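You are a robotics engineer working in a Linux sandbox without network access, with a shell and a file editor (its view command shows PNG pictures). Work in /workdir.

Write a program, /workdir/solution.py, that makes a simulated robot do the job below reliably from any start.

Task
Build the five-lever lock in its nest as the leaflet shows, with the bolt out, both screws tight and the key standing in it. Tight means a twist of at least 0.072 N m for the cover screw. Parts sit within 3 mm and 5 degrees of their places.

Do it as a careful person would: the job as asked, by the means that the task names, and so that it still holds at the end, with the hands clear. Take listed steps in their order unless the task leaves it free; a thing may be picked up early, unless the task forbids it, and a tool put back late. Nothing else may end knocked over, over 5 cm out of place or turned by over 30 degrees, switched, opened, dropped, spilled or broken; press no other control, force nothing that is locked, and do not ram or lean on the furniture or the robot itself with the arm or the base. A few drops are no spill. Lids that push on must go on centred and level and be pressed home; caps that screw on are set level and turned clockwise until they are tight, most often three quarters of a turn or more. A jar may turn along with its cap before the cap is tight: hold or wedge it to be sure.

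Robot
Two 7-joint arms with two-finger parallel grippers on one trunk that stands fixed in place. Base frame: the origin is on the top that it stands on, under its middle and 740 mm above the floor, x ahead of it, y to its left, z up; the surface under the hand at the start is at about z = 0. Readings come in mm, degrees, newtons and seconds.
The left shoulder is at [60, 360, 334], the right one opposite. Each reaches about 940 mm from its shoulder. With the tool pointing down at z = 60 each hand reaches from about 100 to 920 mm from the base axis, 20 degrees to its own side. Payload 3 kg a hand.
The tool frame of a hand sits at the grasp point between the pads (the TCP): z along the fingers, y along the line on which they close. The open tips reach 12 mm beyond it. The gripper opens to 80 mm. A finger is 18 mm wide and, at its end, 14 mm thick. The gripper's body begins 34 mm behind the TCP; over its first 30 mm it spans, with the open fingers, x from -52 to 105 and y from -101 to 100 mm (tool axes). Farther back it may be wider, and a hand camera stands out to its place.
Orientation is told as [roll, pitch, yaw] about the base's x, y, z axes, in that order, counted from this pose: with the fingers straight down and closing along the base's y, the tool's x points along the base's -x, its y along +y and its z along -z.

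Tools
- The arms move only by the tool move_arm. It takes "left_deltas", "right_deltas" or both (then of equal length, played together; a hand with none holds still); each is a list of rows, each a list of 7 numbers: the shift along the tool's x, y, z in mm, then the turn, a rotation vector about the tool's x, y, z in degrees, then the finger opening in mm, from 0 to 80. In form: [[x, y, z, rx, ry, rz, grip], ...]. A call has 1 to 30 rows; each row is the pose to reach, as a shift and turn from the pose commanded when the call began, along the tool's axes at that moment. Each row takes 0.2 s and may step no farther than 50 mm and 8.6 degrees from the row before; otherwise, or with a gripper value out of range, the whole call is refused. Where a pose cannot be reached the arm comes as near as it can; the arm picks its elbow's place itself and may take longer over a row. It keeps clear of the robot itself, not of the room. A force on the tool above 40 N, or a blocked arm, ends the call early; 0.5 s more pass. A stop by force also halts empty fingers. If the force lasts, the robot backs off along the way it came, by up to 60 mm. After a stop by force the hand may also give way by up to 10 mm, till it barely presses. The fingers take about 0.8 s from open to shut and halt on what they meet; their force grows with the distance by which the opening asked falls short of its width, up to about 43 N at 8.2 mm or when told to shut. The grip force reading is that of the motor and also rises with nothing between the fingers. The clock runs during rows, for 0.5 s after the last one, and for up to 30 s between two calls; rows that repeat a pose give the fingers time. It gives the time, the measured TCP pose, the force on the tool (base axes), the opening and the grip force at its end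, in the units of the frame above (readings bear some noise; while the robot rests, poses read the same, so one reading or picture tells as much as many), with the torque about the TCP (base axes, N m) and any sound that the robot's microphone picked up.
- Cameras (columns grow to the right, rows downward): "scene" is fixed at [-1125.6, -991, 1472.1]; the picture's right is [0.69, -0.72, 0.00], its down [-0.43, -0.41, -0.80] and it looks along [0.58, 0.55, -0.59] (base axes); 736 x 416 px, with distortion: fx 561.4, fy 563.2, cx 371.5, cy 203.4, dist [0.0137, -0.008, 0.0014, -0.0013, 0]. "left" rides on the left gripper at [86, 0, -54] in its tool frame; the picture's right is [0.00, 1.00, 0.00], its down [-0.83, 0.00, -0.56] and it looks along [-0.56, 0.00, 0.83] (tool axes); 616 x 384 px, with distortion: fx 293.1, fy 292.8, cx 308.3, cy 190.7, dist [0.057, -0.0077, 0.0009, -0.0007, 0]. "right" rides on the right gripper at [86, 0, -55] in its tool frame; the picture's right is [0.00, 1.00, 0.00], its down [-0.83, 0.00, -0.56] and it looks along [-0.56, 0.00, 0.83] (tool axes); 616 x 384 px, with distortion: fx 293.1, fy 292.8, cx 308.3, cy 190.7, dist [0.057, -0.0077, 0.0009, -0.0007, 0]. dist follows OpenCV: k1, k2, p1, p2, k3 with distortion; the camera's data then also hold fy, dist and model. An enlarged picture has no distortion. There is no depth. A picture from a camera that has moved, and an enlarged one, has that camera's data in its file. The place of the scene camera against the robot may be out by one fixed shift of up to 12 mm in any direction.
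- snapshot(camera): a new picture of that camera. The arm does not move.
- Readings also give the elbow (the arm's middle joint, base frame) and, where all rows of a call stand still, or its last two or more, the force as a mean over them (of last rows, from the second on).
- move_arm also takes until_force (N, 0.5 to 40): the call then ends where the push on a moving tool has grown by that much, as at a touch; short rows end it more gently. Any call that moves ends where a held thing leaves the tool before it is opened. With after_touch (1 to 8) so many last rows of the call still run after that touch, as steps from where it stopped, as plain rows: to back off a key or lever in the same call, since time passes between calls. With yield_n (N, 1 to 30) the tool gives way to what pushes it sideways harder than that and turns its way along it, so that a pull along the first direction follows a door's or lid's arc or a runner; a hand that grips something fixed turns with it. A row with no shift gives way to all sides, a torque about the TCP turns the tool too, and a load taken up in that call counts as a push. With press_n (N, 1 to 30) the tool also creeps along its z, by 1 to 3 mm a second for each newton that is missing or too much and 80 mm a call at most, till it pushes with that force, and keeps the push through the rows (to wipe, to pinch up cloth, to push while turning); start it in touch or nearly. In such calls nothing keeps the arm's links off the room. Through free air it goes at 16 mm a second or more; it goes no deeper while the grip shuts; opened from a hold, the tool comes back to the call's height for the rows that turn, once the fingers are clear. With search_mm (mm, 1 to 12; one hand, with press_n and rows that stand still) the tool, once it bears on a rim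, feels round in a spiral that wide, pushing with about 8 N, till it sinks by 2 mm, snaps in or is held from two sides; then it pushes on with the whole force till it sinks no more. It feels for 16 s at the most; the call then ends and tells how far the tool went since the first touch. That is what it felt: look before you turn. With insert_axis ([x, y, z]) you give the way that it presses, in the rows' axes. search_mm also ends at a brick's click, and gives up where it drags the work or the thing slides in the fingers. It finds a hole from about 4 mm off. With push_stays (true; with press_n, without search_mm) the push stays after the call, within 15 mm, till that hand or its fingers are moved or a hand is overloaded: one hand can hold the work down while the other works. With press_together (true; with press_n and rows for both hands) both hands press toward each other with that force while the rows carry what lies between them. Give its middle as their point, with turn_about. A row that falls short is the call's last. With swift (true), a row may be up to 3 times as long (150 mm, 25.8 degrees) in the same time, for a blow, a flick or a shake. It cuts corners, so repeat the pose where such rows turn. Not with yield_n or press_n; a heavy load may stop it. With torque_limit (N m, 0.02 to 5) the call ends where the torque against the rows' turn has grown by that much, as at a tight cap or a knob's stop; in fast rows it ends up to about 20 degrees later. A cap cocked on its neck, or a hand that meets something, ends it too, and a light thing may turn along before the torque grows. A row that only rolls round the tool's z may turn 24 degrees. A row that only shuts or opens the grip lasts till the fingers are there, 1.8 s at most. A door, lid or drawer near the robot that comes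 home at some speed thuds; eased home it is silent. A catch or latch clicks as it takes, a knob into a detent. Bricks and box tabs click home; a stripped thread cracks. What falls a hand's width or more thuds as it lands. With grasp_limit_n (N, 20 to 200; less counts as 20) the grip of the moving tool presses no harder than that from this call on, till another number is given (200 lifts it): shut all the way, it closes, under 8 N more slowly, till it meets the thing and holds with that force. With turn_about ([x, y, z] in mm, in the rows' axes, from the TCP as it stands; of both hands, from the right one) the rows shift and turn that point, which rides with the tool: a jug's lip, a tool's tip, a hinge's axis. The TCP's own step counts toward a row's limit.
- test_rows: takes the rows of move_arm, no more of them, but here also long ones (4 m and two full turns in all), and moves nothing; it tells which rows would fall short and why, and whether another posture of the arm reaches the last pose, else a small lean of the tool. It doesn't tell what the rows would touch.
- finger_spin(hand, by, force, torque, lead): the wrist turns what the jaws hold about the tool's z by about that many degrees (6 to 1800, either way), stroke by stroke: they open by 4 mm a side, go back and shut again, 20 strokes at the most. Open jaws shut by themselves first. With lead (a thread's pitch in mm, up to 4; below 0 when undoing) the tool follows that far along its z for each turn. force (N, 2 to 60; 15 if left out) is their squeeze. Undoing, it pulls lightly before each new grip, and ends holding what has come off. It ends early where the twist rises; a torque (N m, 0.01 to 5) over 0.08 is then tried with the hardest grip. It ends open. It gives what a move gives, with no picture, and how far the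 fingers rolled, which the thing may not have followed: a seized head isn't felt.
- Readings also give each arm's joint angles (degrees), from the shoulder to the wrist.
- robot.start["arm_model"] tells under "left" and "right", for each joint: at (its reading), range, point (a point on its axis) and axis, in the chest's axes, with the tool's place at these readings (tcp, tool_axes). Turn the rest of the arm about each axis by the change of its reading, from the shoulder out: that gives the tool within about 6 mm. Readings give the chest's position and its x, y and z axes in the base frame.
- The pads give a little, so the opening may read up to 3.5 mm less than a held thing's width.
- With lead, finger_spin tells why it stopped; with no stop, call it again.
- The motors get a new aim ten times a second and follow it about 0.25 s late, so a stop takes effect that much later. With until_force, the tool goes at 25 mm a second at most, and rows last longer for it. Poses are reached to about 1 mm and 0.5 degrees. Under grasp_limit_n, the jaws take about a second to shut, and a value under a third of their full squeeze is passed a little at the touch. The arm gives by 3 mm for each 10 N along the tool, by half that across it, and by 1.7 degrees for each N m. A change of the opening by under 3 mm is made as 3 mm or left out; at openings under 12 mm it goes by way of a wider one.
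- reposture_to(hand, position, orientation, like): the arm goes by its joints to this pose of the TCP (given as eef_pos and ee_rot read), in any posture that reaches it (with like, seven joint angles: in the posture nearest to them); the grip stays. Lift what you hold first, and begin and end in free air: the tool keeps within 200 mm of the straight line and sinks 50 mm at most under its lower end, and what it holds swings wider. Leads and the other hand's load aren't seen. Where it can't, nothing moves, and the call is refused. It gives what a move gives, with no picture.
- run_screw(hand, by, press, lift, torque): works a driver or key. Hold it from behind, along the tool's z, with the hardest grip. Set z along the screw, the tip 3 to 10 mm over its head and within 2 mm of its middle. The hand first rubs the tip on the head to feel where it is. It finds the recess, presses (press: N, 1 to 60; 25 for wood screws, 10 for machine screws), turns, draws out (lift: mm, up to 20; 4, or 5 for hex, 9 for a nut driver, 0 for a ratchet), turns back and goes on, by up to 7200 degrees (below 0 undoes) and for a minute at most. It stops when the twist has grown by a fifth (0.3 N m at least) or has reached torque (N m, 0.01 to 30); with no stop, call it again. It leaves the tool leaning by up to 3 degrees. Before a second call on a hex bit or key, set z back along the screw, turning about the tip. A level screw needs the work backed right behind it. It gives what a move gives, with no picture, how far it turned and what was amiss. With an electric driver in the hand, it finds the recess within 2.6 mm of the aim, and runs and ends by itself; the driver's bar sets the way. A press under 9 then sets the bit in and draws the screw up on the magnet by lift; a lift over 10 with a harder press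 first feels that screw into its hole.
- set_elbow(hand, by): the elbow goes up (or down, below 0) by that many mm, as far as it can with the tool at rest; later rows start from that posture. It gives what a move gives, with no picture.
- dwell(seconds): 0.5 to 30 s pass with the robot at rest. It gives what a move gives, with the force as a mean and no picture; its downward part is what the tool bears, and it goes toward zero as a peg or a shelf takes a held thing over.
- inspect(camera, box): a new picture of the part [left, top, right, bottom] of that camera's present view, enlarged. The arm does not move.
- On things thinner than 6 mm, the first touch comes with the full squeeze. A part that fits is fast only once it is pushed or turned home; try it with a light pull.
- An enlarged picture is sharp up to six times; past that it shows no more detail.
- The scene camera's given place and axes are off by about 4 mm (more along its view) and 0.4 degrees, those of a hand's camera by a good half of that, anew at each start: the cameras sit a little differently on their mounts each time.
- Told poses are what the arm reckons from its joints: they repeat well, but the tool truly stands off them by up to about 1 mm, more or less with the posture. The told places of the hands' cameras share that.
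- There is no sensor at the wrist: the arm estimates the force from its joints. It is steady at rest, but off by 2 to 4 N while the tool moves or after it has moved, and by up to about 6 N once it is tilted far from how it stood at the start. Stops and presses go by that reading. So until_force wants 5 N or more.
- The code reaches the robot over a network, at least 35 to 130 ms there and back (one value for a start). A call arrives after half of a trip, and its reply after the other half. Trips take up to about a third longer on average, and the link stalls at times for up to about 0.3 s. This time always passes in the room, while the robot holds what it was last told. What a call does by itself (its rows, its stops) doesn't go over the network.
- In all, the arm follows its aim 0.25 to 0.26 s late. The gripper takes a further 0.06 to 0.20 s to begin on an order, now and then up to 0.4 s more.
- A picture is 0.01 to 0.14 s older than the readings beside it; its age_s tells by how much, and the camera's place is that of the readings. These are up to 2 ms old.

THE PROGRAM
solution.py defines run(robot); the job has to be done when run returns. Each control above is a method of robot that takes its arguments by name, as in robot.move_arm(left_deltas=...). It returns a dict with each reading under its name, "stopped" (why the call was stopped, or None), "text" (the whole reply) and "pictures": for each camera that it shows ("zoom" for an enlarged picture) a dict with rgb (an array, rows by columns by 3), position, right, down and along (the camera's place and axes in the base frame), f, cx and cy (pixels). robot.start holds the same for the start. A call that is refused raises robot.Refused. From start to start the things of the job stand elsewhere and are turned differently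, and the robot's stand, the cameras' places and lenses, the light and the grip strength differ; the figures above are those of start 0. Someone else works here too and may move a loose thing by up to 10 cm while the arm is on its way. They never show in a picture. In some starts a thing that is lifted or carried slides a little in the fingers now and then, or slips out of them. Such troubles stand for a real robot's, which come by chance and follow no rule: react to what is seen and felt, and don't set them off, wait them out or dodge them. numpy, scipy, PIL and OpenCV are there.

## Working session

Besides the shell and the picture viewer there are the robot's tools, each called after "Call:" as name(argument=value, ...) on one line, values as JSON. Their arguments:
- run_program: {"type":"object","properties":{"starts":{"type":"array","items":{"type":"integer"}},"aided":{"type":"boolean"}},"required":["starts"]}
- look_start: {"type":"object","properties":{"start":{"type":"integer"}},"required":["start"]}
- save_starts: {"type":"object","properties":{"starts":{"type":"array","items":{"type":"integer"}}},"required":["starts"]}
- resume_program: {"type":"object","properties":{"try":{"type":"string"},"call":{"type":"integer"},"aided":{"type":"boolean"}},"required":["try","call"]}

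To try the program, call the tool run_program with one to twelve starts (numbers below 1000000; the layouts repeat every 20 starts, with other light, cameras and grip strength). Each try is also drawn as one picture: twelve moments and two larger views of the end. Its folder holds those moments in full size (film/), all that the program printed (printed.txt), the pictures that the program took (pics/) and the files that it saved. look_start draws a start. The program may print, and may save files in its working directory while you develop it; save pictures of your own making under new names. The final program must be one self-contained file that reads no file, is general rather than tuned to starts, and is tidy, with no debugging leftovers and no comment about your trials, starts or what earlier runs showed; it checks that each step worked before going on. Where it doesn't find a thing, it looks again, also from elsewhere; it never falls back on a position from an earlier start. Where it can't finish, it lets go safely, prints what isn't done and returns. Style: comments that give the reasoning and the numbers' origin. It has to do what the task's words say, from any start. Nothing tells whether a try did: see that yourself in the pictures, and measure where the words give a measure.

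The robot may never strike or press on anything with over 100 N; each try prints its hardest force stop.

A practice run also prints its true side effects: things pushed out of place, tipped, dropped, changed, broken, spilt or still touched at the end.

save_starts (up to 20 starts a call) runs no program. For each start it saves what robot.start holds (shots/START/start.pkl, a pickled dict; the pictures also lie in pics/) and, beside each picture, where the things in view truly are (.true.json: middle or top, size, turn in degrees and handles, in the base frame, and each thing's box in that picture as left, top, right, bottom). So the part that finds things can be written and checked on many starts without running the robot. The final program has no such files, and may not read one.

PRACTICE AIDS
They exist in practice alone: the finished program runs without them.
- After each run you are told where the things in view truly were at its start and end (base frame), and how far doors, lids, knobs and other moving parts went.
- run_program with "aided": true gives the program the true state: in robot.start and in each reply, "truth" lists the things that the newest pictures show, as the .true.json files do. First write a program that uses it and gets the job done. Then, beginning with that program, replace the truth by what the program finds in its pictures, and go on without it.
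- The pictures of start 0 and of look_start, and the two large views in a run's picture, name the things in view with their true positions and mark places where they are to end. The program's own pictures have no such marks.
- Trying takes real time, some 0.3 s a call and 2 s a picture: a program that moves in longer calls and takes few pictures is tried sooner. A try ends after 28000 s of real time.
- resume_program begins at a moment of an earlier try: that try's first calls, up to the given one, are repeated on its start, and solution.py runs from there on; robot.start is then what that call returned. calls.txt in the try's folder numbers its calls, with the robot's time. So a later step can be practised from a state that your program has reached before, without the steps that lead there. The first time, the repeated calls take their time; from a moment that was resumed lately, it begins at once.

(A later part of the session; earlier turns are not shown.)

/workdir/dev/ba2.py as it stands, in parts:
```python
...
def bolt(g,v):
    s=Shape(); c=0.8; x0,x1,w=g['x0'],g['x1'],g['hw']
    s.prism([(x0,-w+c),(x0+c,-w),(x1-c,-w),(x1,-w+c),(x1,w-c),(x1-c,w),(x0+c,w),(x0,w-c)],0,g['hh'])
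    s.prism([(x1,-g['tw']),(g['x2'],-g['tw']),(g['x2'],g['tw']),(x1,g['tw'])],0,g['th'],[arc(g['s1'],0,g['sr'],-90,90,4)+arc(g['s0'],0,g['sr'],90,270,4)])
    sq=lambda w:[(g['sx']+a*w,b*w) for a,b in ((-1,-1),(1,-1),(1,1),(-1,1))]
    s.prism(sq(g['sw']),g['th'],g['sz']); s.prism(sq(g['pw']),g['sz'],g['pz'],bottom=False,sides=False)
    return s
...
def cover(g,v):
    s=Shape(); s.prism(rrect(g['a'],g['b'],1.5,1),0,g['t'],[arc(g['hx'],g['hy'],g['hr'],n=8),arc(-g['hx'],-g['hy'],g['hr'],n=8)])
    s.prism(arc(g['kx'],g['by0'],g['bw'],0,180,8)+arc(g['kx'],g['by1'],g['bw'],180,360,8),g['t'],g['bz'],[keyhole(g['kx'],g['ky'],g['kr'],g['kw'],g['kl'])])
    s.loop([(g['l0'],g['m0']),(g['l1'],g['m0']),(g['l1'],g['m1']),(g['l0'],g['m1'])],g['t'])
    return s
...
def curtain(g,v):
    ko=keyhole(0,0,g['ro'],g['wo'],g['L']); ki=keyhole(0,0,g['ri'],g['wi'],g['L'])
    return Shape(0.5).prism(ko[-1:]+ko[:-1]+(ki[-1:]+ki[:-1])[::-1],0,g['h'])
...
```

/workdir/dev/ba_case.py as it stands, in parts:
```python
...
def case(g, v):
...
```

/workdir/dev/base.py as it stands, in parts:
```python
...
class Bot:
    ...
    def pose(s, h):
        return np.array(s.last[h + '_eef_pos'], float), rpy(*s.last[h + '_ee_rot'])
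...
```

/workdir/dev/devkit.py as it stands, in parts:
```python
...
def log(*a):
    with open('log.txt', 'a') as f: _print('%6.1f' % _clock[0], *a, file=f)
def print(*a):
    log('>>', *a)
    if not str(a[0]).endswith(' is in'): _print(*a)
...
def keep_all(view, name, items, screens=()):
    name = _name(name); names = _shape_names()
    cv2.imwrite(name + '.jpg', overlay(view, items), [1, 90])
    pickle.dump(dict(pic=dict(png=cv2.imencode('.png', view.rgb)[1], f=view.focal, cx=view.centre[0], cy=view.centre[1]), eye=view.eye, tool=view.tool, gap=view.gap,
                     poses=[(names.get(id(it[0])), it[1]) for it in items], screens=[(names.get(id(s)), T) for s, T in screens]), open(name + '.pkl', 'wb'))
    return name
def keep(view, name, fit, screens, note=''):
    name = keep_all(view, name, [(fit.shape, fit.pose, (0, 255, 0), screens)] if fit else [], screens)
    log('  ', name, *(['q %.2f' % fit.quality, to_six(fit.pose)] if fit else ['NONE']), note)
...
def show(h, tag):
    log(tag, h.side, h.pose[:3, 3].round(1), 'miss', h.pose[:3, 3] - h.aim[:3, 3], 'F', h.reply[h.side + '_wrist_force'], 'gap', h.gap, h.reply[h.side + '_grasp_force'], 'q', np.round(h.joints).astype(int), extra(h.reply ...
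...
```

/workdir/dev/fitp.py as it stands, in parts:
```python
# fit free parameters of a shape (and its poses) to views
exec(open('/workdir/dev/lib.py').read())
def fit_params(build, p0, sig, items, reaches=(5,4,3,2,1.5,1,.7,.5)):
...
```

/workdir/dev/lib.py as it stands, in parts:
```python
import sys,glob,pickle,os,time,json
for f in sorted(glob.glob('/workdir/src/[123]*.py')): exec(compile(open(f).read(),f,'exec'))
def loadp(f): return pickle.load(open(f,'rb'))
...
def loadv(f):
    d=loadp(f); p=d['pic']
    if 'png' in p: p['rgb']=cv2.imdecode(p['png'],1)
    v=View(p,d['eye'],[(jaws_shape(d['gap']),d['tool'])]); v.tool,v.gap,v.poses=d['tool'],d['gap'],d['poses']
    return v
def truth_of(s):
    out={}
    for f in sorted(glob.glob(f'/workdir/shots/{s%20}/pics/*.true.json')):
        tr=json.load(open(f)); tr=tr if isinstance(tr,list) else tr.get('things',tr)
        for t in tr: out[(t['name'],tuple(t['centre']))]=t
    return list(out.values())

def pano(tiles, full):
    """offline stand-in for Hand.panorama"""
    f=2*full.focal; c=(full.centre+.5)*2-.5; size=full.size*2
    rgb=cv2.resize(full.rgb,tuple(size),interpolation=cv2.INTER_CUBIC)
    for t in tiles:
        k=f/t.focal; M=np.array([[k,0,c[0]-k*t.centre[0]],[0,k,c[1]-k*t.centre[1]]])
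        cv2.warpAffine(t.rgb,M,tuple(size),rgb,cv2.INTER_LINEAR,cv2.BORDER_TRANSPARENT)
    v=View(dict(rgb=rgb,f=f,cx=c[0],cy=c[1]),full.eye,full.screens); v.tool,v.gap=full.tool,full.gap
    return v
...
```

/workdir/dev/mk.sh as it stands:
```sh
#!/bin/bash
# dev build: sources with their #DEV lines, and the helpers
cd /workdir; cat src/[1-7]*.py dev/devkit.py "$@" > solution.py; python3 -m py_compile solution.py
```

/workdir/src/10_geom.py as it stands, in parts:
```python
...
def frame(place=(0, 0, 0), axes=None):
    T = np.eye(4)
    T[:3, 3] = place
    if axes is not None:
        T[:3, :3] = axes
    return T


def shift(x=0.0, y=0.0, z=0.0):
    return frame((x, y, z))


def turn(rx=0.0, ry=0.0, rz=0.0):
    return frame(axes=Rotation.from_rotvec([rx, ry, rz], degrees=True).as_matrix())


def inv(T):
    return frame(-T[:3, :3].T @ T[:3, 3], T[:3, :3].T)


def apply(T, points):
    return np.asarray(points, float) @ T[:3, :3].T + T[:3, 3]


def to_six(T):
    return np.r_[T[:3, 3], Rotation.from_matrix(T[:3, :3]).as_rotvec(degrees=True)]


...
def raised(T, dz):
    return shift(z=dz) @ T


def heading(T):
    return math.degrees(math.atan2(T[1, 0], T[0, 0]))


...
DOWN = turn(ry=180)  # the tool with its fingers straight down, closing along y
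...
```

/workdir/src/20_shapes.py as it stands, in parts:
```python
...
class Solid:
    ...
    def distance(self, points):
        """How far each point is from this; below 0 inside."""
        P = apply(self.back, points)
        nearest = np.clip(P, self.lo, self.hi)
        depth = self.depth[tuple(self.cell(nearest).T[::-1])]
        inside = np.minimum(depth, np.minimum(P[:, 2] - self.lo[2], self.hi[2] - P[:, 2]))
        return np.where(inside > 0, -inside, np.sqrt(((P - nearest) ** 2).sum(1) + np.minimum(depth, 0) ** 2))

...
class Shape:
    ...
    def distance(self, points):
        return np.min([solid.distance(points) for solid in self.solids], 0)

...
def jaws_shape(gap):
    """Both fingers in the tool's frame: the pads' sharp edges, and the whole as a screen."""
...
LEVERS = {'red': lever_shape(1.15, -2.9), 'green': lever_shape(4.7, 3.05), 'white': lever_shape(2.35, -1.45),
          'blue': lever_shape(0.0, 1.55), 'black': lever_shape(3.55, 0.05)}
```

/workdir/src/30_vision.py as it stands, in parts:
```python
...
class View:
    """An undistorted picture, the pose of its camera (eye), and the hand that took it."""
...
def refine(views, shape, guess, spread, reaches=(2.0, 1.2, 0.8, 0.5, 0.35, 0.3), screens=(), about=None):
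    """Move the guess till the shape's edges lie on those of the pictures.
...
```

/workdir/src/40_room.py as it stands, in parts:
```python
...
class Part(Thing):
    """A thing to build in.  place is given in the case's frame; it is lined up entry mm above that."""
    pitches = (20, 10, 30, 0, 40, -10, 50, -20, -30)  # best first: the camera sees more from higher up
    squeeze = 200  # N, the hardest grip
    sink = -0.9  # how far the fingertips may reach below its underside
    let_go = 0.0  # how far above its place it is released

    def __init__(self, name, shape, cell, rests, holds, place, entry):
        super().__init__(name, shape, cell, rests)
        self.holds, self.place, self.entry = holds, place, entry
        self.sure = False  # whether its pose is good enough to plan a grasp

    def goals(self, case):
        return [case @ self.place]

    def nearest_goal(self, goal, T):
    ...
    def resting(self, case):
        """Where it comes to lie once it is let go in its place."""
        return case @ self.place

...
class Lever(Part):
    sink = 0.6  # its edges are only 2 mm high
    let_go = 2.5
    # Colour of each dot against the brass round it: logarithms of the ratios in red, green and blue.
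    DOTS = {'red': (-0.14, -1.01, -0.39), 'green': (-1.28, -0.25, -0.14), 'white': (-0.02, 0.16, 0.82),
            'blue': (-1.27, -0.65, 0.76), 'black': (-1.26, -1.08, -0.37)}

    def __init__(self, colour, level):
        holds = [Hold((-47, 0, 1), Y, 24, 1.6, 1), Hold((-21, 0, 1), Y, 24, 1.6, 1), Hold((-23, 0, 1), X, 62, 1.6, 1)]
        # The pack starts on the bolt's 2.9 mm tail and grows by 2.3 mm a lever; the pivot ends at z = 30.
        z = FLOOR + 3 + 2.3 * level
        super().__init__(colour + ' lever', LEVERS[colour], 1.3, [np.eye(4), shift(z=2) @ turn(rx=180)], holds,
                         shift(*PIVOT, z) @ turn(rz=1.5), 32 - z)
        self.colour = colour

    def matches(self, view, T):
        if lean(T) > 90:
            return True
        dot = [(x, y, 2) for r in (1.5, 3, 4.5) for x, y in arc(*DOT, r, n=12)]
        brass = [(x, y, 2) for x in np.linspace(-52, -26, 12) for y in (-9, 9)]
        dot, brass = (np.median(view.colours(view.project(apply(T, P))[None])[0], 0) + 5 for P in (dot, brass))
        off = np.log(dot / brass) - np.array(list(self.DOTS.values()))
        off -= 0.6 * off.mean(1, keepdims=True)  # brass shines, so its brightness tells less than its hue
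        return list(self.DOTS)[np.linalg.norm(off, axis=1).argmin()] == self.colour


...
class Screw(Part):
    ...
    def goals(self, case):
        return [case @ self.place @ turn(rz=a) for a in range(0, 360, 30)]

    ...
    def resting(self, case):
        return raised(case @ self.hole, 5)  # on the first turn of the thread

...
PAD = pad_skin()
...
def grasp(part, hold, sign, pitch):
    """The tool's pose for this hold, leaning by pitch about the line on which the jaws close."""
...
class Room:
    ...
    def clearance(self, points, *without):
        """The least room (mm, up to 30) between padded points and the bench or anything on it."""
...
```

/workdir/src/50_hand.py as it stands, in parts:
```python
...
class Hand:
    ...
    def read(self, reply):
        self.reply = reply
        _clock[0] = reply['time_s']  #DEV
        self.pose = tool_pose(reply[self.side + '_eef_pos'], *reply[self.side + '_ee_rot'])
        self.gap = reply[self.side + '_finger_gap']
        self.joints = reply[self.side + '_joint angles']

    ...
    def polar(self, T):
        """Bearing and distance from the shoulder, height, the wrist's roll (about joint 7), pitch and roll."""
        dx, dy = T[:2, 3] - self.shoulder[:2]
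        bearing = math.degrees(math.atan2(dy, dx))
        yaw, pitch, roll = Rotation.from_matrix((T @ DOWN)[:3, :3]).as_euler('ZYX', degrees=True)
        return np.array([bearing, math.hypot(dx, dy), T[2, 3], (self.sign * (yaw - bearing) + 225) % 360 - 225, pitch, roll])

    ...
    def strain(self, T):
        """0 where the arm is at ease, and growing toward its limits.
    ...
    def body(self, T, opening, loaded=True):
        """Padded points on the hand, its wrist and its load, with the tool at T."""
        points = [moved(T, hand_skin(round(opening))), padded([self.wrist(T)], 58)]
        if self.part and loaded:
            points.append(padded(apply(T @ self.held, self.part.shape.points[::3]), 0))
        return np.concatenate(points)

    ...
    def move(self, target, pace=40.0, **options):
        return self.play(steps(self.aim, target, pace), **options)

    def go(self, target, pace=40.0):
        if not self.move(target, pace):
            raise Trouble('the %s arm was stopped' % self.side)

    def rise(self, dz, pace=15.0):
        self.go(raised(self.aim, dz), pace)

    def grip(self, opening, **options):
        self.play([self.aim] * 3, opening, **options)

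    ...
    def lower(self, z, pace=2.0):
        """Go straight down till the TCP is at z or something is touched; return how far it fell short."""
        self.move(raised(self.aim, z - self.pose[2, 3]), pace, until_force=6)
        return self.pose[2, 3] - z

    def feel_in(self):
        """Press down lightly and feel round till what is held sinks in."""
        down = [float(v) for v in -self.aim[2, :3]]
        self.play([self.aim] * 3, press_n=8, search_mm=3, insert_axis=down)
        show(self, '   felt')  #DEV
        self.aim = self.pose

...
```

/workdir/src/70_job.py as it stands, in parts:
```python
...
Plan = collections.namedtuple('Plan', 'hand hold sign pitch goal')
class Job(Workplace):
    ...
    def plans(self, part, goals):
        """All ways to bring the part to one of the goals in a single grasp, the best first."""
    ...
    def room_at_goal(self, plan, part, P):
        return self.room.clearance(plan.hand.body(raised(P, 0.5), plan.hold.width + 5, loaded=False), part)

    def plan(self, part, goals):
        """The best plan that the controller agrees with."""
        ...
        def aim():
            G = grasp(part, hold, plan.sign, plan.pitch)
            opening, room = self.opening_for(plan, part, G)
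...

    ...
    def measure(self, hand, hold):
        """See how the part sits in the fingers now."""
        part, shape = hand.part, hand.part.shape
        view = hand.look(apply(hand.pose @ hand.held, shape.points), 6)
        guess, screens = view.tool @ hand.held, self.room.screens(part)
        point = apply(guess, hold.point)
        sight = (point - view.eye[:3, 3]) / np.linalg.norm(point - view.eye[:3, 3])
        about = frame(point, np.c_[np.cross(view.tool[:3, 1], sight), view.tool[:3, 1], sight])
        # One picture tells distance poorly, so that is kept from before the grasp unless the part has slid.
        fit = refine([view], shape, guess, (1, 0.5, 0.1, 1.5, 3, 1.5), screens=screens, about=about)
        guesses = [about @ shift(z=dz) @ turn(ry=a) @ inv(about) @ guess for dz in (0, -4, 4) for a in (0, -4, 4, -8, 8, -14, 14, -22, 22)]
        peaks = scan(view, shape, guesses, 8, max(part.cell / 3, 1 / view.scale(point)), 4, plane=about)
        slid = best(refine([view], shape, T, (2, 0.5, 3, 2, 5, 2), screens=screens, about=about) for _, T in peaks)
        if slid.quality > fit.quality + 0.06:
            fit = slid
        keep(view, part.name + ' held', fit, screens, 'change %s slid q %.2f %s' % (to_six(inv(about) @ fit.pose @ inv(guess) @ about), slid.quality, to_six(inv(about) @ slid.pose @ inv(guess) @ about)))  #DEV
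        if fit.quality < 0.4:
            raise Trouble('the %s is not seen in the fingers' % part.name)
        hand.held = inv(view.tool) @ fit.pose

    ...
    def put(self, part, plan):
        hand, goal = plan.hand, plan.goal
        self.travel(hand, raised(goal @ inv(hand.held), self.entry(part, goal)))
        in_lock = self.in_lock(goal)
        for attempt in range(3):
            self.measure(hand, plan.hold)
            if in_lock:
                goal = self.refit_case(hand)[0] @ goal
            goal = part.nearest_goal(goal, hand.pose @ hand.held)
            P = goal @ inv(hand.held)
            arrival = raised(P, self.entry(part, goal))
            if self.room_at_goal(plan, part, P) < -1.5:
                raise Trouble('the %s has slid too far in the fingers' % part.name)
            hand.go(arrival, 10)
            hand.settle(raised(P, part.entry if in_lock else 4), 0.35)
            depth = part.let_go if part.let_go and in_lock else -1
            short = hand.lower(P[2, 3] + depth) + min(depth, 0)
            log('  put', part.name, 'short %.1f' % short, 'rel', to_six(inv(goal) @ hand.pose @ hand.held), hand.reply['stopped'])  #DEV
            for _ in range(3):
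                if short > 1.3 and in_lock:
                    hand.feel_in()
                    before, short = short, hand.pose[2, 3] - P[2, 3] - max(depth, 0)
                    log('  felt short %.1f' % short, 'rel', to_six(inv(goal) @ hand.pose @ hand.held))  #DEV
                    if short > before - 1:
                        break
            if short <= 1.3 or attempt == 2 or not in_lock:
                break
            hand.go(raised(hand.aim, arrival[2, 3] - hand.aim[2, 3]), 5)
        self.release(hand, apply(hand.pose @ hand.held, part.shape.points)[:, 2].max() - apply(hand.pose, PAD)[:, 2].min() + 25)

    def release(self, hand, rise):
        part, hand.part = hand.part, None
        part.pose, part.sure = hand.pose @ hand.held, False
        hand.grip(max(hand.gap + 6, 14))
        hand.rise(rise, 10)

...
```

View /tmp/m.png

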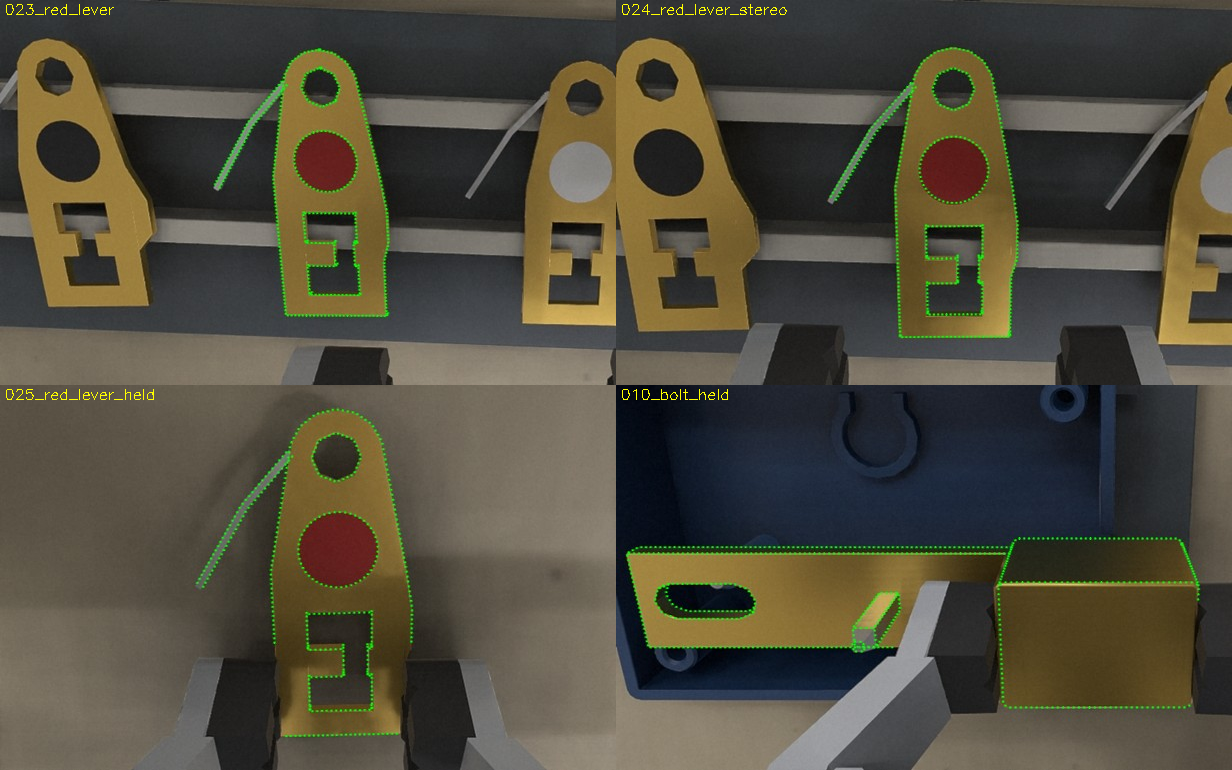

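```bash
cd /workdir && python3 - <<'E'
s=open('dev/lib.py').read()
s=s.replace("glob.glob('/workdir/src/[123]*.py')): exec(compile(open(f).read(),f,'exec'))","glob.glob('/workdir/src/[1-7]*.py')): exec(compile(open(f).read(),f,'exec'))\n_clock=[0]\ndef log(*a): print(*a)\ndef keep(*a): pass\ndef keep_all(*a): pass\ndef show(*a): pass\nimport types\nSHAPES={k:v for k,v in [*globals().items(),*LEVERS.items()] if isinstance(v,Shape)}")
s=s.replace("v=View(p,d['eye'],[(jaws_shape(d['gap']),d['tool'])]); v.tool,v.gap,v.poses=d['tool'],d['gap'],d['poses']",
"v=View(p,d['eye'],types.SimpleNamespace(gap=d['gap']),d['tool']); v.poses=d['poses']; v.scr=[(SHAPES[n],T) for n,T in d.get('screens',[]) if n]")
s=s.replace("full.eye,full.screens); v.tool,v.gap=full.tool,full.gap","full.eye,full.hand,full.tool)")
open('dev/lib.py','w').write(s)
E
cat > /tmp/t.py <<'E'
exec(open('/workdir/dev/lib.py').read())
v=loadv('runs/038_start3/025_red_lever_held.pkl'); T=v.poses[0][1]; sh=LEVERS['red']
held=inv(v.tool)@T
print('hold point in tool', apply(held,(-47,0,1)), to_six(held))
P=apply(v.tool,PAD); print('tips z', P[:,2].min(), 'lever', apply(T,(-47,0,0)))
point=apply(T,(-47,0,1)); sight=(point-v.eye[:3,3]); print(np.linalg.norm(sight)); sight/=np.linalg.norm(sight); print(sight)
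about = frame(point, np.c_[np.cross(v.tool[:3, 1], sight), v.tool[:3, 1], sight])
print(about)
for dz in (-2,-1,0,1,2,3):
    G=about@shift(z=dz)@inv(about)@T
    f=refine([v],sh,G,(1,.5,.02,1.5,3,1.5),about=about)
    print(dz, round(f.quality,3), to_six(inv(about)@f.pose@inv(T)@about), apply(f.pose,(-47,0,0))[2]-P[:,2].min(), to_six(f.pose))
E
OPENBLAS_NUM_THREADS=1 python3 /tmp/t.py
```

```text
hold point in tool [-3.37 -0.03  9.88] [  40.63   -0.86   26.39 -176.98    2.54  -30.16]
tips z 5.271358695967647 lever [436.47  25.26   6.74]
109.22057269113286
[-0.55  0.   -0.83]
[[  0.83  -0.    -0.55 436.46]
 [ -0.    -1.     0.    25.24]
 [ -0.55   0.01  -0.83   7.74]
 [  0.     0.     0.     1.  ]]
-2 0.74 [-0.1  -0.88 -1.93 -0.15  2.06  0.04] 3.1866672922747767 [484.46  25.5   10.8   -0.32  -2.86   1.63]
-1 0.781 [-0.02 -1.06 -0.94 -0.1   0.66 -0.17] 2.307330092770523 [484.    25.79   8.78  -0.14  -1.47   1.78]
0 0.884 [-0.02 -1.05  0.07 -0.78 -0.15 -0.16] 1.4716461934136271 [483.44  26.08   7.27  -0.7   -0.65   2.15]
1 0.716 [ 0.02 -1.03  1.06 -0.51 -1.11 -0.31] 0.619742344670259 [482.91  26.03   5.63  -0.37   0.3    2.12]
2 0.606 [-0.02 -1.05  2.06 -0.24 -2.25  0.04] -0.1891844636151223 [482.29  25.68   3.89  -0.33   1.45   1.67]
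3 0.55 [-0.01 -1.18  3.04  0.42 -2.98 -0.06] -1.02756226917512 [481.72  25.6    2.46   0.29   2.16   1.39]
```

```bash
cd /workdir && python3 - <<'E'
import re
p='src/70_job.py'; s=open(p).read()
s=s.replace("""        sight = (point - view.eye[:3, 3]) / np.linalg.norm(point - view.eye[:3, 3])
        about = frame(point, np.c_[np.cross(view.tool[:3, 1], sight), view.tool[:3, 1], sight])
""","""        x, _, z = apply(inv(view.tool), point) - hand.mount[:3, 3]
        about = frame(point, view.tool[:3, :3]) @ turn(ry=math.degrees(math.atan2(x, z)))  # z along the line of sight
""")
s=s.replace("""        return self.room.clearance(plan.hand.body(raised(P, 0.5), plan.hold.width + 5, loaded=False), part)
""","""        \"\"\"The room round the hand once it has let go; the pads give by 1 mm in all, and they may just touch.\"\"\"
        opening = plan.hold.width - 1 + part.slack
        return self.room.clearance(plan.hand.body(raised(P, part.let_go + 0.5), opening, loaded=False), part) + 0.5
""")
s=s.replace("""        hand.grip(max(hand.gap + 6, 14))
        hand.rise(rise, 10)""","""        hand.grip(max(hand.gap + part.slack, 14))
        hand.rise(rise, 10)""")
open(p,'w').write(s)
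p='src/40_room.py'; s=open(p).read()
s=s.replace("""    let_go = 0.0  # how far above its place it is released
""","""    let_go = 0.0  # how far above its place it is released
    slack = 6  # how much the jaws open for that
""")
s=s.replace("""    let_go = 2.5
""","""    let_go = 2.5
    slack = 4  # the case's wall stands right behind one finger
""")
open(p,'w').write(s)
E
cat > dev/fake.py <<'E'
exec(open('/workdir/dev/lib.py').read())
class Fake:
    Refused=KeyError
    def __init__(s,n): s.start=loadp(f'/workdir/shots/{n}/start.pkl')
def job_of(n):
    job=Job(Fake(n)); job.done=[]; job.failures=collections.Counter(); screws=list(job.screws)
    for t in truth_of(n):
        c,a,name=np.array(t['centre'],float),t.get('turn',t.get('turn_deg',0)),t['name']
        T=frame((c[0],c[1],0))@turn(rz=a)
        if name=='lock case':
            job.case.pose=job.nest.pose=T; job.rack.pose=shift(3,255)@T; job.block.pose=shift(-40,-345)@T
        elif name=='deadbolt': job.bolt.pose=T
        elif name.endswith('dot lever'): next(l for l in job.levers if l.colour==name.split('-')[0]).pose=T@shift(22.5,-5.5,12)
        elif 'curtain' in name: job.curtain.pose=T@shift(0,1.95)
        elif name=='lock cover': job.cover.pose=T
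        elif name=='lever key': job.key.pose=T@shift(0,0,3)
        elif name=='cover screw' and screws:
            s=screws.pop(0); s.pose=frame((c[0],c[1],c[2]-4))@turn(rz=a+180)@shift(3.5)@s.rests[0]
        elif name=='leaflet': job.leaflet.pose=T@turn(rz=90)
        elif name=='stock carton': job.carton.pose=T
        elif 'screwdriver' in name: job.driver.pose=T@turn(rz=180)@shift(-102)@job.driver.rests[0]
    return job
E
cat > /tmp/t.py <<'E'
exec(open('/workdir/dev/fake.py').read())
print(truth_of(3)[:2])
for n in range(20):
    job=job_of(n); print('== layout',n,[p.name for p in job.parts if p.pose is None])
    for part in job.parts:
        if part.pose is None: continue
        t=time.process_time()
        r=next(job.plans(part,part.goals(job.case.pose)),None)
        if r is None: print('  NO PLAN',part.name)
        part.pose=part.resting(job.case.pose)
        if time.process_time()-t>3: print('   slow',time.process_time()-t)
E
OPENBLAS_NUM_THREADS=1 python3 /tmp/t.py 2>&1 | cut -c1-400 | head -120
```

```text
[{'name': 'deadbolt', 'centre': [382.0, -194.0, 9.0], 'size': [114.0, 26.0, 18.0], 'yaw': -128.0, 'tilt': 0, 'foot_top_z': [0.0, 18.0], 'box': [486, 199, 530, 255]}, {'name': 'red-dot lever', 'centre': [310.0, 298.0, 13.0], 'size': [62.0, 39.0, 2.0], 'yaw': 2.0, 'tilt': 0, 'foot_top_z': [12.0, 14.0], 'box': [250, 167, 270, 197]}]
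== layout 0 ['red lever', 'screw 1', 'screw 2', 'key']
  plan bolt left hold (-39.35, 0, 12) pitch 20 yaw -90 -> -90 cost 0.9 room 8.0 7.5
  NO PLAN green lever
  plan white lever right hold (-47, 0, 1) pitch 20 yaw 180 -> -179 cost 3.1 room 13.4 0.4
  NO PLAN blue lever
  NO PLAN black lever
  plan curtain right hold (0, 0, 12.5) pitch 20 yaw 90 -> 90 cost 0.4 room 8.0 4.6
  plan cover right hold (1, -23, 9) pitch 20 yaw 90 -> 90 cost 0.5 room 4.8 5.9
== layout 1 ['screw 1', 'screw 2']
  plan bolt left hold (-53.5, 0, 12) pitch -10 yaw 180 -> 180 cost 6.2 room 3.2 0.9
  NO PLAN red lever
  plan green lever left hold (-47, 0, 1) pitch 10 yaw 0 -> 2 cost 6.6 room 7.6 0.5
  plan white lever right hold (-47, 0, 1) pitch -10 yaw 0 -> 2 cost 4.6 room 9.4 0.5
  plan blue lever right hold (-47, 0, 1) pitch 20 yaw 180 -> -179 cost 8.3 room 1.4 0.4
  plan black lever right hold (-47, 0, 1) pitch 20 yaw 180 -> -179 cost 4.9 room 1.4 0.4
  plan curtain right hold (0, 0, 12.5) pitch 10 yaw 90 -> 90 cost 1.0 room 8.0 4.7
  plan cover left hold (1, -23, 9) pitch 0 yaw -90 -> -90 cost 1.9 room 5.1 6.1
  plan key left hold (0, 0, 66) pitch 0 yaw -90 -> -90 cost 0.8 room 30.0 23.7
== layout 2 []
  plan bolt right hold (-39.35, 0, 12) pitch 50 yaw 90 -> 90 cost 2.5 room 3.3 4.0
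  plan red lever right hold (-47, 0, 1) pitch 0 yaw 0 -> 2 cost 4.0 room 7.0 0.5
  plan green lever right hold (-47, 0, 1) pitch 20 yaw 180 -> -179 cost 7.1 room 8.6 0.4
  plan white lever left hold (-47, 0, 1) pitch 20 yaw 0 -> 2 cost 2.9 room 13.4 0.6
  plan blue lever right hold (-47, 0, 1) pitch 20 yaw 180 -> -179 cost 5.1 room 1.4 0.4
  plan black lever right hold (-47, 0, 1) pitch 20 yaw 180 -> -179 cost 4.9 room 1.4 0.4
  NO PLAN curtain
  plan cover right hold (1, -23, 9) pitch 20 yaw 90 -> 90 cost 0.4 room 5.1 5.9
  NO PLAN screw 1
  NO PLAN screw 2
  plan key left hold (0, 0, 66) pitch 0 yaw -90 -> -90 cost 0.8 room 28.0 23.7
== layout 3 []
  plan bolt right hold (-39.35, 0, 12) pitch 20 yaw 90 -> 90 cost 0.6 room 8.0 7.5
  NO PLAN red lever
  NO PLAN green lever
  plan white lever right hold (-47, 0, 1) pitch 20 yaw 180 -> -179 cost 3.1 room 13.4 0.4
  plan blue lever right hold (-47, 0, 1) pitch -20 yaw 0 -> 2 cost 10.4 room 1.4 0.4
  plan black lever right hold (-47, 0, 1) pitch -20 yaw 0 -> 2 cost 6.9 room 1.4 0.4
  plan curtain right hold (0, 0, 12.5) pitch 20 yaw 90 -> 90 cost 0.4 room 8.0 4.6
  plan cover right hold (1, -23, 9) pitch 20 yaw 90 -> 90 cost 0.5 room 5.1 5.9
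  plan screw 1 right hold (0, 0, 1.5) pitch -30 yaw 0 -> 0 cost 3.9 room 2.7 0.8
  plan screw 2 right hold (0, 0, 1.5) pitch 45 yaw 180 -> 180 cost 3.0 room 2.7 1.0
  plan key left hold (0, 0, 66) pitch 0 yaw -90 -> -90 cost 0.8 room 30.0 23.7
== layout 4 ['screw 1', 'screw 2']
  plan bolt left hold (-39.35, 0, 12) pitch 10 yaw -90 -> -90 cost 1.1 room 8.0 7.5
  plan red lever right hold (-47, 0, 1) pitch 0 yaw 0 -> 2 cost 4.0 room 7.0 0.5
  plan green lever left hold (-47, 0, 1) pitch 20 yaw 0 -> 2 cost 5.1 room 7.6 0.5
  plan white lever right hold (-47, 0, 1) pitch 20 yaw 180 -> -179 cost 3.2 room 13.4 0.4
  plan blue lever right hold (-47, 0, 1) pitch 20 yaw 180 -> -179 cost 5.1 room 1.4 0.4
  plan black lever right hold (-47, 0, 1) pitch 20 yaw 180 -> -179 cost 4.9 room 1.4 0.4
  plan curtain right hold (0, 0, 12.5) pitch 20 yaw 90 -> 90 cost 0.4 room 8.0 4.6
  plan cover right hold (1, -23, 9) pitch 20 yaw 90 -> 90 cost 0.7 room 5.1 5.9
  plan key left hold (0, 0, 66) pitch 0 yaw -90 -> -90 cost 0.8 room 28.3 23.7
== layout 5 []
  plan bolt left hold (-39.35, 0, 12) pitch 20 yaw -90 -> -90 cost 0.7 room 8.0 7.5
  plan red lever right hold (-47, 0, 1) pitch 0 yaw 0 -> 2 cost 4.0 room 7.0 0.5
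  plan green lever right hold (-47, 0, 1) pitch 20 yaw 180 -> -179 cost 3.7 room 7.6 0.4
  plan white lever left hold (-47, 0, 1) pitch 20 yaw 0 -> 2 cost 2.8 room 13.4 0.6
  plan blue lever right hold (-47, 0, 1) pitch 20 yaw 180 -> -179 cost 4.9 room 1.4 0.4
  plan black lever right hold (-47, 0, 1) pitch 20 yaw 180 -> -179 cost 4.8 room 1.4 0.4
  plan curtain left hold (0, 0, 12.5) pitch 20 yaw -90 -> -90 cost 0.5 room 8.0 4.6
  plan cover left hold (1, -23, 9) pitch 0 yaw -90 -> -90 cost 1.7 room 3.2 6.1
  NO PLAN screw 1
  plan screw 2 right hold (0, 0, 1.5) pitch 45 yaw 180 -> 180 cost 3.0 room 2.7 1.0
  plan key left hold (0, 0, 66) pitch -10 yaw -90 -> -90 cost 1.7 room 28.1 23.7
== layout 6 ['screw 1', 'screw 2']
  NO PLAN bolt
  plan red lever right hold (-47, 0, 1) pitch 0 yaw 0 -> 2 cost 4.0 room 7.0 0.5
  plan green lever left hold (-47, 0, 1) pitch 20 yaw 0 -> 2 cost 5.1 room 7.6 0.5
  plan white lever right hold (-47, 0, 1) pitch 20 yaw 180 -> -179 cost 3.1 room 13.4 0.4
  plan blue lever right hold (-47, 0, 1) pitch 20 yaw 180 -> -179 cost 5.0 room 1.4 0.4
  plan black lever right hold (-47, 0, 1) pitch 20 yaw 180 -> -179 cost 4.8 room 1.4 0.4
  plan curtain right hold (0, 0, 12.5) pitch 20 yaw 90 -> 90 cost 0.6 room 5.5 4.6
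  plan cover right hold (1, -23, 9) pitch 20 yaw 90 -> 90 cost 0.5 room 5.1 5.9
  plan key left hold (0, 0, 66) pitch 0 yaw -90 -> -90 cost 0.9 room 28.0 23.7
== layout 7 []
  NO PLAN bolt
  plan red lever right hold (-47, 0, 1) pitch 0 yaw 0 -> 2 cost 4.2 room 7.0 0.5
  plan green lever left hold (-47, 0, 1) pitch 20 yaw 0 -> 2 cost 3.3 room 7.6 0.5
  plan white lever right hold (-47, 0, 1) pitch 20 yaw 0 -> 2 cost 3.0 room 10.6 0.6
  plan blue lever left hold (-47, 0, 1) pitch 10 yaw 0 -> 2 cost 8.3 room 1.4 0.5
  plan black lever right hold (-47, 0, 1) pitch 20 yaw 180 -> -179 cost 7.7 room 1.4 0.4
  plan curtain right hold (0, 0, 12.5) pitch 20 yaw 90 -> 90 cost 0.4 room 8.0 4.6
  plan cover right hold (1, -23, 9) pitch 20 yaw 90 -> 90 cost 0.5 room 5.1 5.9
  plan screw 1 right hold (0, 0, 1.5) pitch 45 yaw 180 -> 180 cost 3.0 room 2.7 1.0
  plan screw 2 right hold (0, 0, 1.5) pitch 45 yaw 180 -> 180 cost 3.0 room 2.7 1.0
  plan key left hold (0, 0, 66) pitch 10 yaw -90 -> -90 cost 1.1 room 30.0 23.7
== layout 8 ['screw 1', 'screw 2']
  plan bolt right hold (-39.35, 0, 12) pitch 20 yaw 90 -> 90 cost 0.7 room 4.2 7.5
  NO PLAN red lever
  NO PLAN green lever
  plan white lever right hold (-47, 0, 1) pitch 30 yaw 180 -> -179 cost 4.2 room 2.6 0.4
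  NO PLAN blue lever
  NO PLAN black lever
  plan curtain left hold (0, 0, 12.5) pitch 10 yaw -90 -> -90 cost 1.3 room 8.0 4.7
  plan cover right hold (1, -23, 9) pitch 20 yaw 90 -> 90 cost 0.5 room 5.1 5.9
  plan key left hold (0, 0, 66) pitch 0 yaw -90 -> -90 cost 0.9 room 30.0 23.7
== layout 9 ['screw 1', 'screw 2']
  plan bolt left hold (-39.35, 0, 12) pitch 0 yaw -90 -> -90 cost 5.2 room 8.0 7.5
  plan red lever right hold (-47, 0, 1) pitch 0 yaw 0 -> 2 cost 4.2 room 7.0 0.5
  plan green lever left hold (-47, 0, 1) pitch 20 yaw 0 -> 2 cost 3.2 room 8.6 0.5
  plan white lever right hold (-47, 0, 1) pitch 20 yaw 180 -> -179 cost 3.2 room 12.1 0.4
  NO PLAN blue lever
  plan black lever right hold (-47, 0, 1) pitch 20 yaw 180 -> -179 cost 7.7 room 1.4 0.4
  plan curtain left hold (0, 0, 12.5) pitch 20 yaw -90 -> -90 cost 0.4 room 5.5 4.6
  plan cover right hold (1, -23, 9) pitch 10 yaw 90 -> 90 cost 0.9 room 3.1 5.9
  plan key left hold (0, 0, 66) pitch 10 yaw -90 -> -90 cost 1.1 room 30.0 23.7
== layout 10 ['screw 1', 'screw 2']
  plan bolt left hold (-39.35, 0, 12) pitch 0 yaw -90 -> -90 cost 1.9 room 8.0 7.5
  plan red lever right hold (-47, 0, 1) pitch 0 yaw 180 -> -179 cost 4.0 room 7.4 0.5
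  NO PLAN green lever
  plan white lever right hold (-47, 0, 1) pitch 20 yaw 180 -> -179 cost 3.1 room 13.4 0.4
  NO PLAN blue lever
  plan black lever right hold (-47, 0, 1) pitch -30 yaw 0 -> 2 cost 7.1 room 1.4 0.5
  plan curtain right hold (0, 0, 12.5) pitch 20 yaw 90 -> 90 cost 0.6 room 8.0 4.6
  plan cover right hold (1, -23, 9) pitch 20 yaw 90 -> 90 cost 0.4 room 5.1 5.9
  plan key left hold (0, 0, 66) pitch -10 yaw -90 -> -90 cost 1.8 room 28.1 23.7
== layout 11 ['screw 1', 'screw 2']
  plan bolt left hold (-39.35, 0, 12) pitch 10 yaw -90 -> -90 cost 1.0 room 8.0 3.9
  NO PLAN red lever
```

```bash
cd /workdir && sed -i "s/t.get('turn',t.get('turn_deg',0))/t['yaw']/" dev/fake.py && cat > /tmp/t.py <<'E'
exec(open('/workdir/dev/fake.py').read())
job=job_of(3)
job.bolt.pose=job.bolt.resting(job.case.pose)
for part in job.levers:
    print(part.name, to_six(part.pose))
    goal=part.goals(job.case.pose)[0]
    for hand in job.hands:
      for sign in (1,-1):
        for pitch in (20,0):
            plan=Plan(hand,part.holds[0],sign,pitch,goal); G=grasp(part,plan.hold,sign,pitch); P=goal@inv(part.pose)@G
            B=hand.body(raised(P,3),27,False); Bg=hand.body(raised(G,1.5),33,False)
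            near=sorted((round(float((t.shape.distance(apply(inv(t.pose),B[:,:3]))-B[:,3]).min()),1),t.name) for t in job.room.things if t is not part and t.pose is not None)[:2]
            nearg=sorted((round(float((t.shape.distance(apply(inv(t.pose),Bg[:,:3]))-Bg[:,3]).min()),1),t.name) for t in job.room.things if t is not part and t.pose is not None)[:2]
            print('  ',hand.side,sign,pitch,'yaw',round(heading(G@DOWN)),'strain %.1f %.1f'%(hand.strain(G),hand.strain(P)),'twist',hand.polar(G)[3].round(),hand.polar(P)[3].round(),near,nearg)
    part.pose=goal
E
OPENBLAS_NUM_THREADS=1 python3 /tmp/t.py 2>&1 | cut -c1-400 | head -120
```

```text
red lever [332.68 293.29  12.     0.     0.     2.  ]
   left 1 20 yaw 2 strain 1.6 0.0 twist 19.0 -44.0 [(-2.0, 'case'), (3.2, 'bolt')] [(3.6, 'rack'), (9.0, 'black lever')]
   left 1 0 yaw 2 strain inf 0.0 twist 19.0 -44.0 [(0.0, 'case'), (3.2, 'bolt')] [(2.1, 'rack'), (9.0, 'black lever')]
   left -1 20 yaw -178 strain inf inf twist -161.0 -224.0 [(-1.5, 'case'), (3.2, 'bolt')] [(-30.6, 'arm'), (3.1, 'rack')]
   left -1 0 yaw -178 strain inf inf twist -161.0 -224.0 [(0.0, 'case'), (3.2, 'bolt')] [(2.1, 'rack'), (9.0, 'black lever')]
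   right 1 20 yaw 2 strain 0.0 3.3 twist 69.0 -210.0 [(-2.0, 'case'), (3.2, 'bolt')] [(3.6, 'rack'), (9.0, 'black lever')]
   right 1 0 yaw 2 strain 0.0 3.3 twist 69.0 -210.0 [(0.0, 'case'), (3.2, 'bolt')] [(2.1, 'rack'), (9.0, 'black lever')]
   right -1 20 yaw -178 strain 0.0 0.0 twist -111.0 -30.0 [(-1.5, 'case'), (3.2, 'bolt')] [(3.1, 'rack'), (9.1, 'black lever')]
   right -1 0 yaw -178 strain 0.0 0.0 twist -111.0 -30.0 [(0.0, 'case'), (3.2, 'bolt')] [(2.1, 'rack'), (9.0, 'black lever')]
green lever [332.18 461.33  12.     0.     0.    -3.  ]
   left 1 20 yaw -3 strain 1.1 0.0 twist -28.0 -44.0 [(0.0, 'case'), (3.4, 'red lever')] [(3.7, 'rack'), (11.8, 'blue lever')]
   left 1 0 yaw -3 strain inf 0.0 twist -28.0 -44.0 [(0.0, 'case'), (3.4, 'red lever')] [(2.1, 'rack'), (11.7, 'blue lever')]
   left -1 20 yaw 177 strain inf inf twist -208.0 -224.0 [(-0.1, 'case'), (3.4, 'red lever')] [(-18.7, 'arm'), (3.1, 'rack')]
   left -1 0 yaw 177 strain inf inf twist -208.0 -224.0 [(0.0, 'case'), (3.4, 'red lever')] [(2.1, 'rack'), (11.7, 'blue lever')]
   right 1 20 yaw -3 strain inf 3.3 twist 78.0 -210.0 [(0.0, 'case'), (3.4, 'red lever')] [(3.7, 'rack'), (11.8, 'blue lever')]
   right 1 0 yaw -3 strain inf 3.3 twist 78.0 -210.0 [(0.0, 'case'), (3.4, 'red lever')] [(2.1, 'rack'), (11.7, 'blue lever')]
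   right -1 20 yaw 177 strain inf 0.0 twist -102.0 -30.0 [(-0.1, 'case'), (3.4, 'red lever')] [(3.1, 'rack'), (11.8, 'blue lever')]
   right -1 0 yaw 177 strain inf 0.0 twist -102.0 -30.0 [(0.0, 'case'), (3.4, 'red lever')] [(2.1, 'rack'), (11.7, 'blue lever')]
white lever [332.59 235.89  12.     0.     0.     1.  ]
   left 1 20 yaw 1 strain 0.5 0.0 twist 30.0 -44.0 [(0.1, 'case'), (3.4, 'green lever')] [(3.9, 'rack'), (16.7, 'case')]
   left 1 0 yaw 1 strain inf 0.0 twist 30.0 -44.0 [(0.0, 'case'), (3.4, 'green lever')] [(2.1, 'rack'), (24.0, 'case')]
   left -1 20 yaw -179 strain inf inf twist -150.0 -224.0 [(-0.1, 'case'), (3.4, 'green lever')] [(-11.5, 'arm'), (3.2, 'rack')]
   left -1 0 yaw -179 strain inf inf twist -150.0 -224.0 [(0.0, 'case'), (3.4, 'green lever')] [(2.1, 'rack'), (24.0, 'case')]
   right 1 20 yaw 1 strain 0.0 3.3 twist 68.0 -210.0 [(0.1, 'case'), (3.4, 'green lever')] [(3.9, 'rack'), (16.7, 'case')]
   right 1 0 yaw 1 strain 0.0 3.3 twist 68.0 -210.0 [(0.0, 'case'), (3.4, 'green lever')] [(2.1, 'rack'), (24.0, 'case')]
   right -1 20 yaw -179 strain 0.0 0.0 twist -112.0 -30.0 [(-0.1, 'case'), (3.4, 'green lever')] [(3.2, 'rack'), (15.5, 'case')]
   right -1 0 yaw -179 strain 0.0 0.0 twist -112.0 -30.0 [(0.0, 'case'), (3.4, 'green lever')] [(2.1, 'rack'), (24.0, 'case')]
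blue lever [332.4  407.11  12.     0.     0.    -1.  ]
   left 1 20 yaw -1 strain 1.9 0.0 twist -13.0 -44.0 [(0.1, 'case'), (3.4, 'white lever')] [(3.9, 'rack'), (16.5, 'black lever')]
   left 1 0 yaw -1 strain inf 0.0 twist -13.0 -44.0 [(0.0, 'case'), (3.4, 'white lever')] [(2.1, 'rack'), (16.3, 'black lever')]
   left -1 20 yaw 179 strain inf inf twist -193.0 -224.0 [(-0.1, 'case'), (3.4, 'white lever')] [(-35.8, 'arm'), (3.2, 'rack')]
   left -1 0 yaw 179 strain inf inf twist -193.0 -224.0 [(0.0, 'case'), (3.4, 'white lever')] [(2.1, 'rack'), (16.3, 'black lever')]
   right 1 20 yaw -1 strain inf 3.3 twist 75.0 -210.0 [(0.1, 'case'), (3.4, 'white lever')] [(3.9, 'rack'), (16.5, 'black lever')]
   right 1 0 yaw -1 strain inf 3.3 twist 75.0 -210.0 [(0.0, 'case'), (3.4, 'white lever')] [(2.1, 'rack'), (16.3, 'black lever')]
   right -1 20 yaw 179 strain 3.5 0.0 twist -105.0 -30.0 [(-0.1, 'case'), (3.4, 'white lever')] [(3.2, 'rack'), (16.3, 'black lever')]
   right -1 0 yaw 179 strain inf 0.0 twist -105.0 -30.0 [(0.0, 'case'), (3.4, 'white lever')] [(2.1, 'rack'), (16.3, 'black lever')]
black lever [332.76 349.69  12.     0.     0.     3.  ]
   left 1 20 yaw 3 strain 2.1 0.0 twist 6.0 -44.0 [(0.1, 'case'), (3.4, 'blue lever')] [(3.5, 'rack'), (68.2, 'arm')]
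   left 1 0 yaw 3 strain inf 0.0 twist 6.0 -44.0 [(0.0, 'case'), (3.4, 'blue lever')] [(2.1, 'rack'), (24.1, 'arm')]
   left -1 20 yaw -177 strain inf inf twist -174.0 -224.0 [(-0.1, 'case'), (3.4, 'blue lever')] [(-39.6, 'arm'), (2.8, 'rack')]
   left -1 0 yaw -177 strain inf inf twist -174.0 -224.0 [(0.0, 'case'), (3.4, 'blue lever')] [(2.1, 'rack'), (24.1, 'arm')]
   right 1 20 yaw 3 strain 2.4 3.3 twist 69.0 -210.0 [(0.1, 'case'), (3.4, 'blue lever')] [(3.5, 'rack'), (68.2, 'arm')]
   right 1 0 yaw 3 strain 0.5 3.3 twist 69.0 -210.0 [(0.0, 'case'), (3.4, 'blue lever')] [(2.1, 'rack'), (39.8, 'arm')]
   right -1 20 yaw -177 strain 0.0 0.0 twist -111.0 -30.0 [(-0.1, 'case'), (3.4, 'blue lever')] [(2.8, 'rack'), (16.7, 'arm')]
   right -1 0 yaw -177 strain 0.5 0.0 twist -111.0 -30.0 [(0.0, 'case'), (3.4, 'blue lever')] [(2.1, 'rack'), (59.9, 'leaflet')]
```

```bash
cd /workdir && python3 - <<'E'
p='src/70_job.py'; s=open(p).read()
s=s.replace("opening, loaded=False), part) + 0.5","opening, loaded=False), part) + 1")
open(p,'w').write(s)
p='src/40_room.py'; s=open(p).read()
s=s.replace("""    let_go = 2.5
""","")
s=s.replace("""        self.colour = colour
""","""        self.colour = colour
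        self.let_go = max(2.5, 18.5 - z)  # on both pins by then, and the fingers' shanks still clear the rim
""")
open(p,'w').write(s)
E
cat > /tmp/t.py <<'E'
exec(open('/workdir/dev/fake.py').read())
import io
L=[]
def log(*a): L.append(' '.join(map(str,a)))
for n in range(20):
    job=job_of(n); out=[]
    for part in job.parts:
        if part.pose is None: continue
        r=next(job.plans(part,part.goals(job.case.pose)),None)
        if r is None: out.append('NO PLAN '+part.name)
        else:
            w=L[-1].split(); c=float(w[w.index('cost')+1])
            if c>(6 if 'lever' in part.name else 3.2): out.append(L[-1][7:])
        part.pose=part.resting(job.case.pose)
    print('== layout',n,*out,sep='\n     ')
E
OPENBLAS_NUM_THREADS=1 python3 /tmp/t.py 2>&1 | cut -c1-400 | head -120
```

```text
== layout
     0
     green lever left hold (-47, 0, 1) pitch 20 yaw -3 -> -88 cost 6.4 room 3.6 1.0
== layout
     1
== layout
     2
     bolt right hold (-39.35, 0, 12) pitch 0 yaw 55 -> 0 cost 4.1 room 6.7 8.0
     NO PLAN curtain
     screw 1 right hold (0, 0, 1.5) pitch 50 yaw -95 -> 0 cost 3.6 room 0.8 2.3
     screw 2 right hold (0, 0, 1.5) pitch 45 yaw -98 -> 0 cost 4.7 room 2.3 1.5
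== layout
     3
     NO PLAN screw 1
== layout
     4
== layout
     5
     NO PLAN screw 1
== layout
     6
== layout
     7
== layout
     8
== layout
     9
== layout
     10
     bolt left hold (-39.35, 0, 12) pitch 40 yaw 17 -> -180 cost 6.3 room 1.9 7.2
== layout
     11
== layout
     12
== layout
     13
== layout
     14
Traceback (most recent call last):
  File "/tmp/t.py", line 9, in <module>
    r=next(job.plans(part,part.goals(job.case.pose)),None)
                          ~~~~~~~~~~^^^^^^^^^^^^^^^
  File "/workdir/src/40_room.py", line 38, in goals
    return [case @ self.place]
            ~~~~~^~~~~~~~~~~~
ValueError: matmul: Input operand 0 does not have enough dimensions (has 0, gufunc core with signature (n?,k),(k,m?)->(n?,m?) requires 1)
```

```bash
cd /workdir && python3 - <<'E'
p='src/70_job.py'; s=open(p).read()
a=s.index("            depth = part.let_go if part.let_go and in_lock else -1"); b=s.index("            hand.go(raised(hand.aim, arrival[2, 3] - hand.aim[2, 3]), 5)")
s=s[:a]+"""            if not in_lock:
                hand.lower(P[2, 3] - 1)
                break
            if self.seat(hand, raised(P, part.let_go), 0 if part.let_go else 1) or attempt == 2:
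                break
"""+s[b:]
s=s.replace("""    def release(self, hand, rise):""",'''    def seat(self, hand, P, beyond):
        """Bring the tool down to P, feeling for the way if the load catches; tell whether it got there."""
        for feel in (False, False, True, True):
            if feel:
                hand.feel_in()
            else:
                hand.lower(P[2, 3] - beyond)
            miss = P[:3, 3] - hand.pose[:3, 3]
            log('  seat', 'felt' if feel else 'lowered', 'off', -miss, hand.reply['stopped'] and hand.reply['stopped'][:70])  #DEV
            if miss[2] > -1.3:
                if np.hypot(*miss[:2]) > 2:  # feeling round has dragged it along
                    hand.move(shift(*miss[:2], 0.5) @ hand.aim, 2, until_force=8)
                return True
        return False

    def release(self, hand, rise):''')
open(p,'w').write(s)
E
dev/mk.sh
```

```text
(no output)
```

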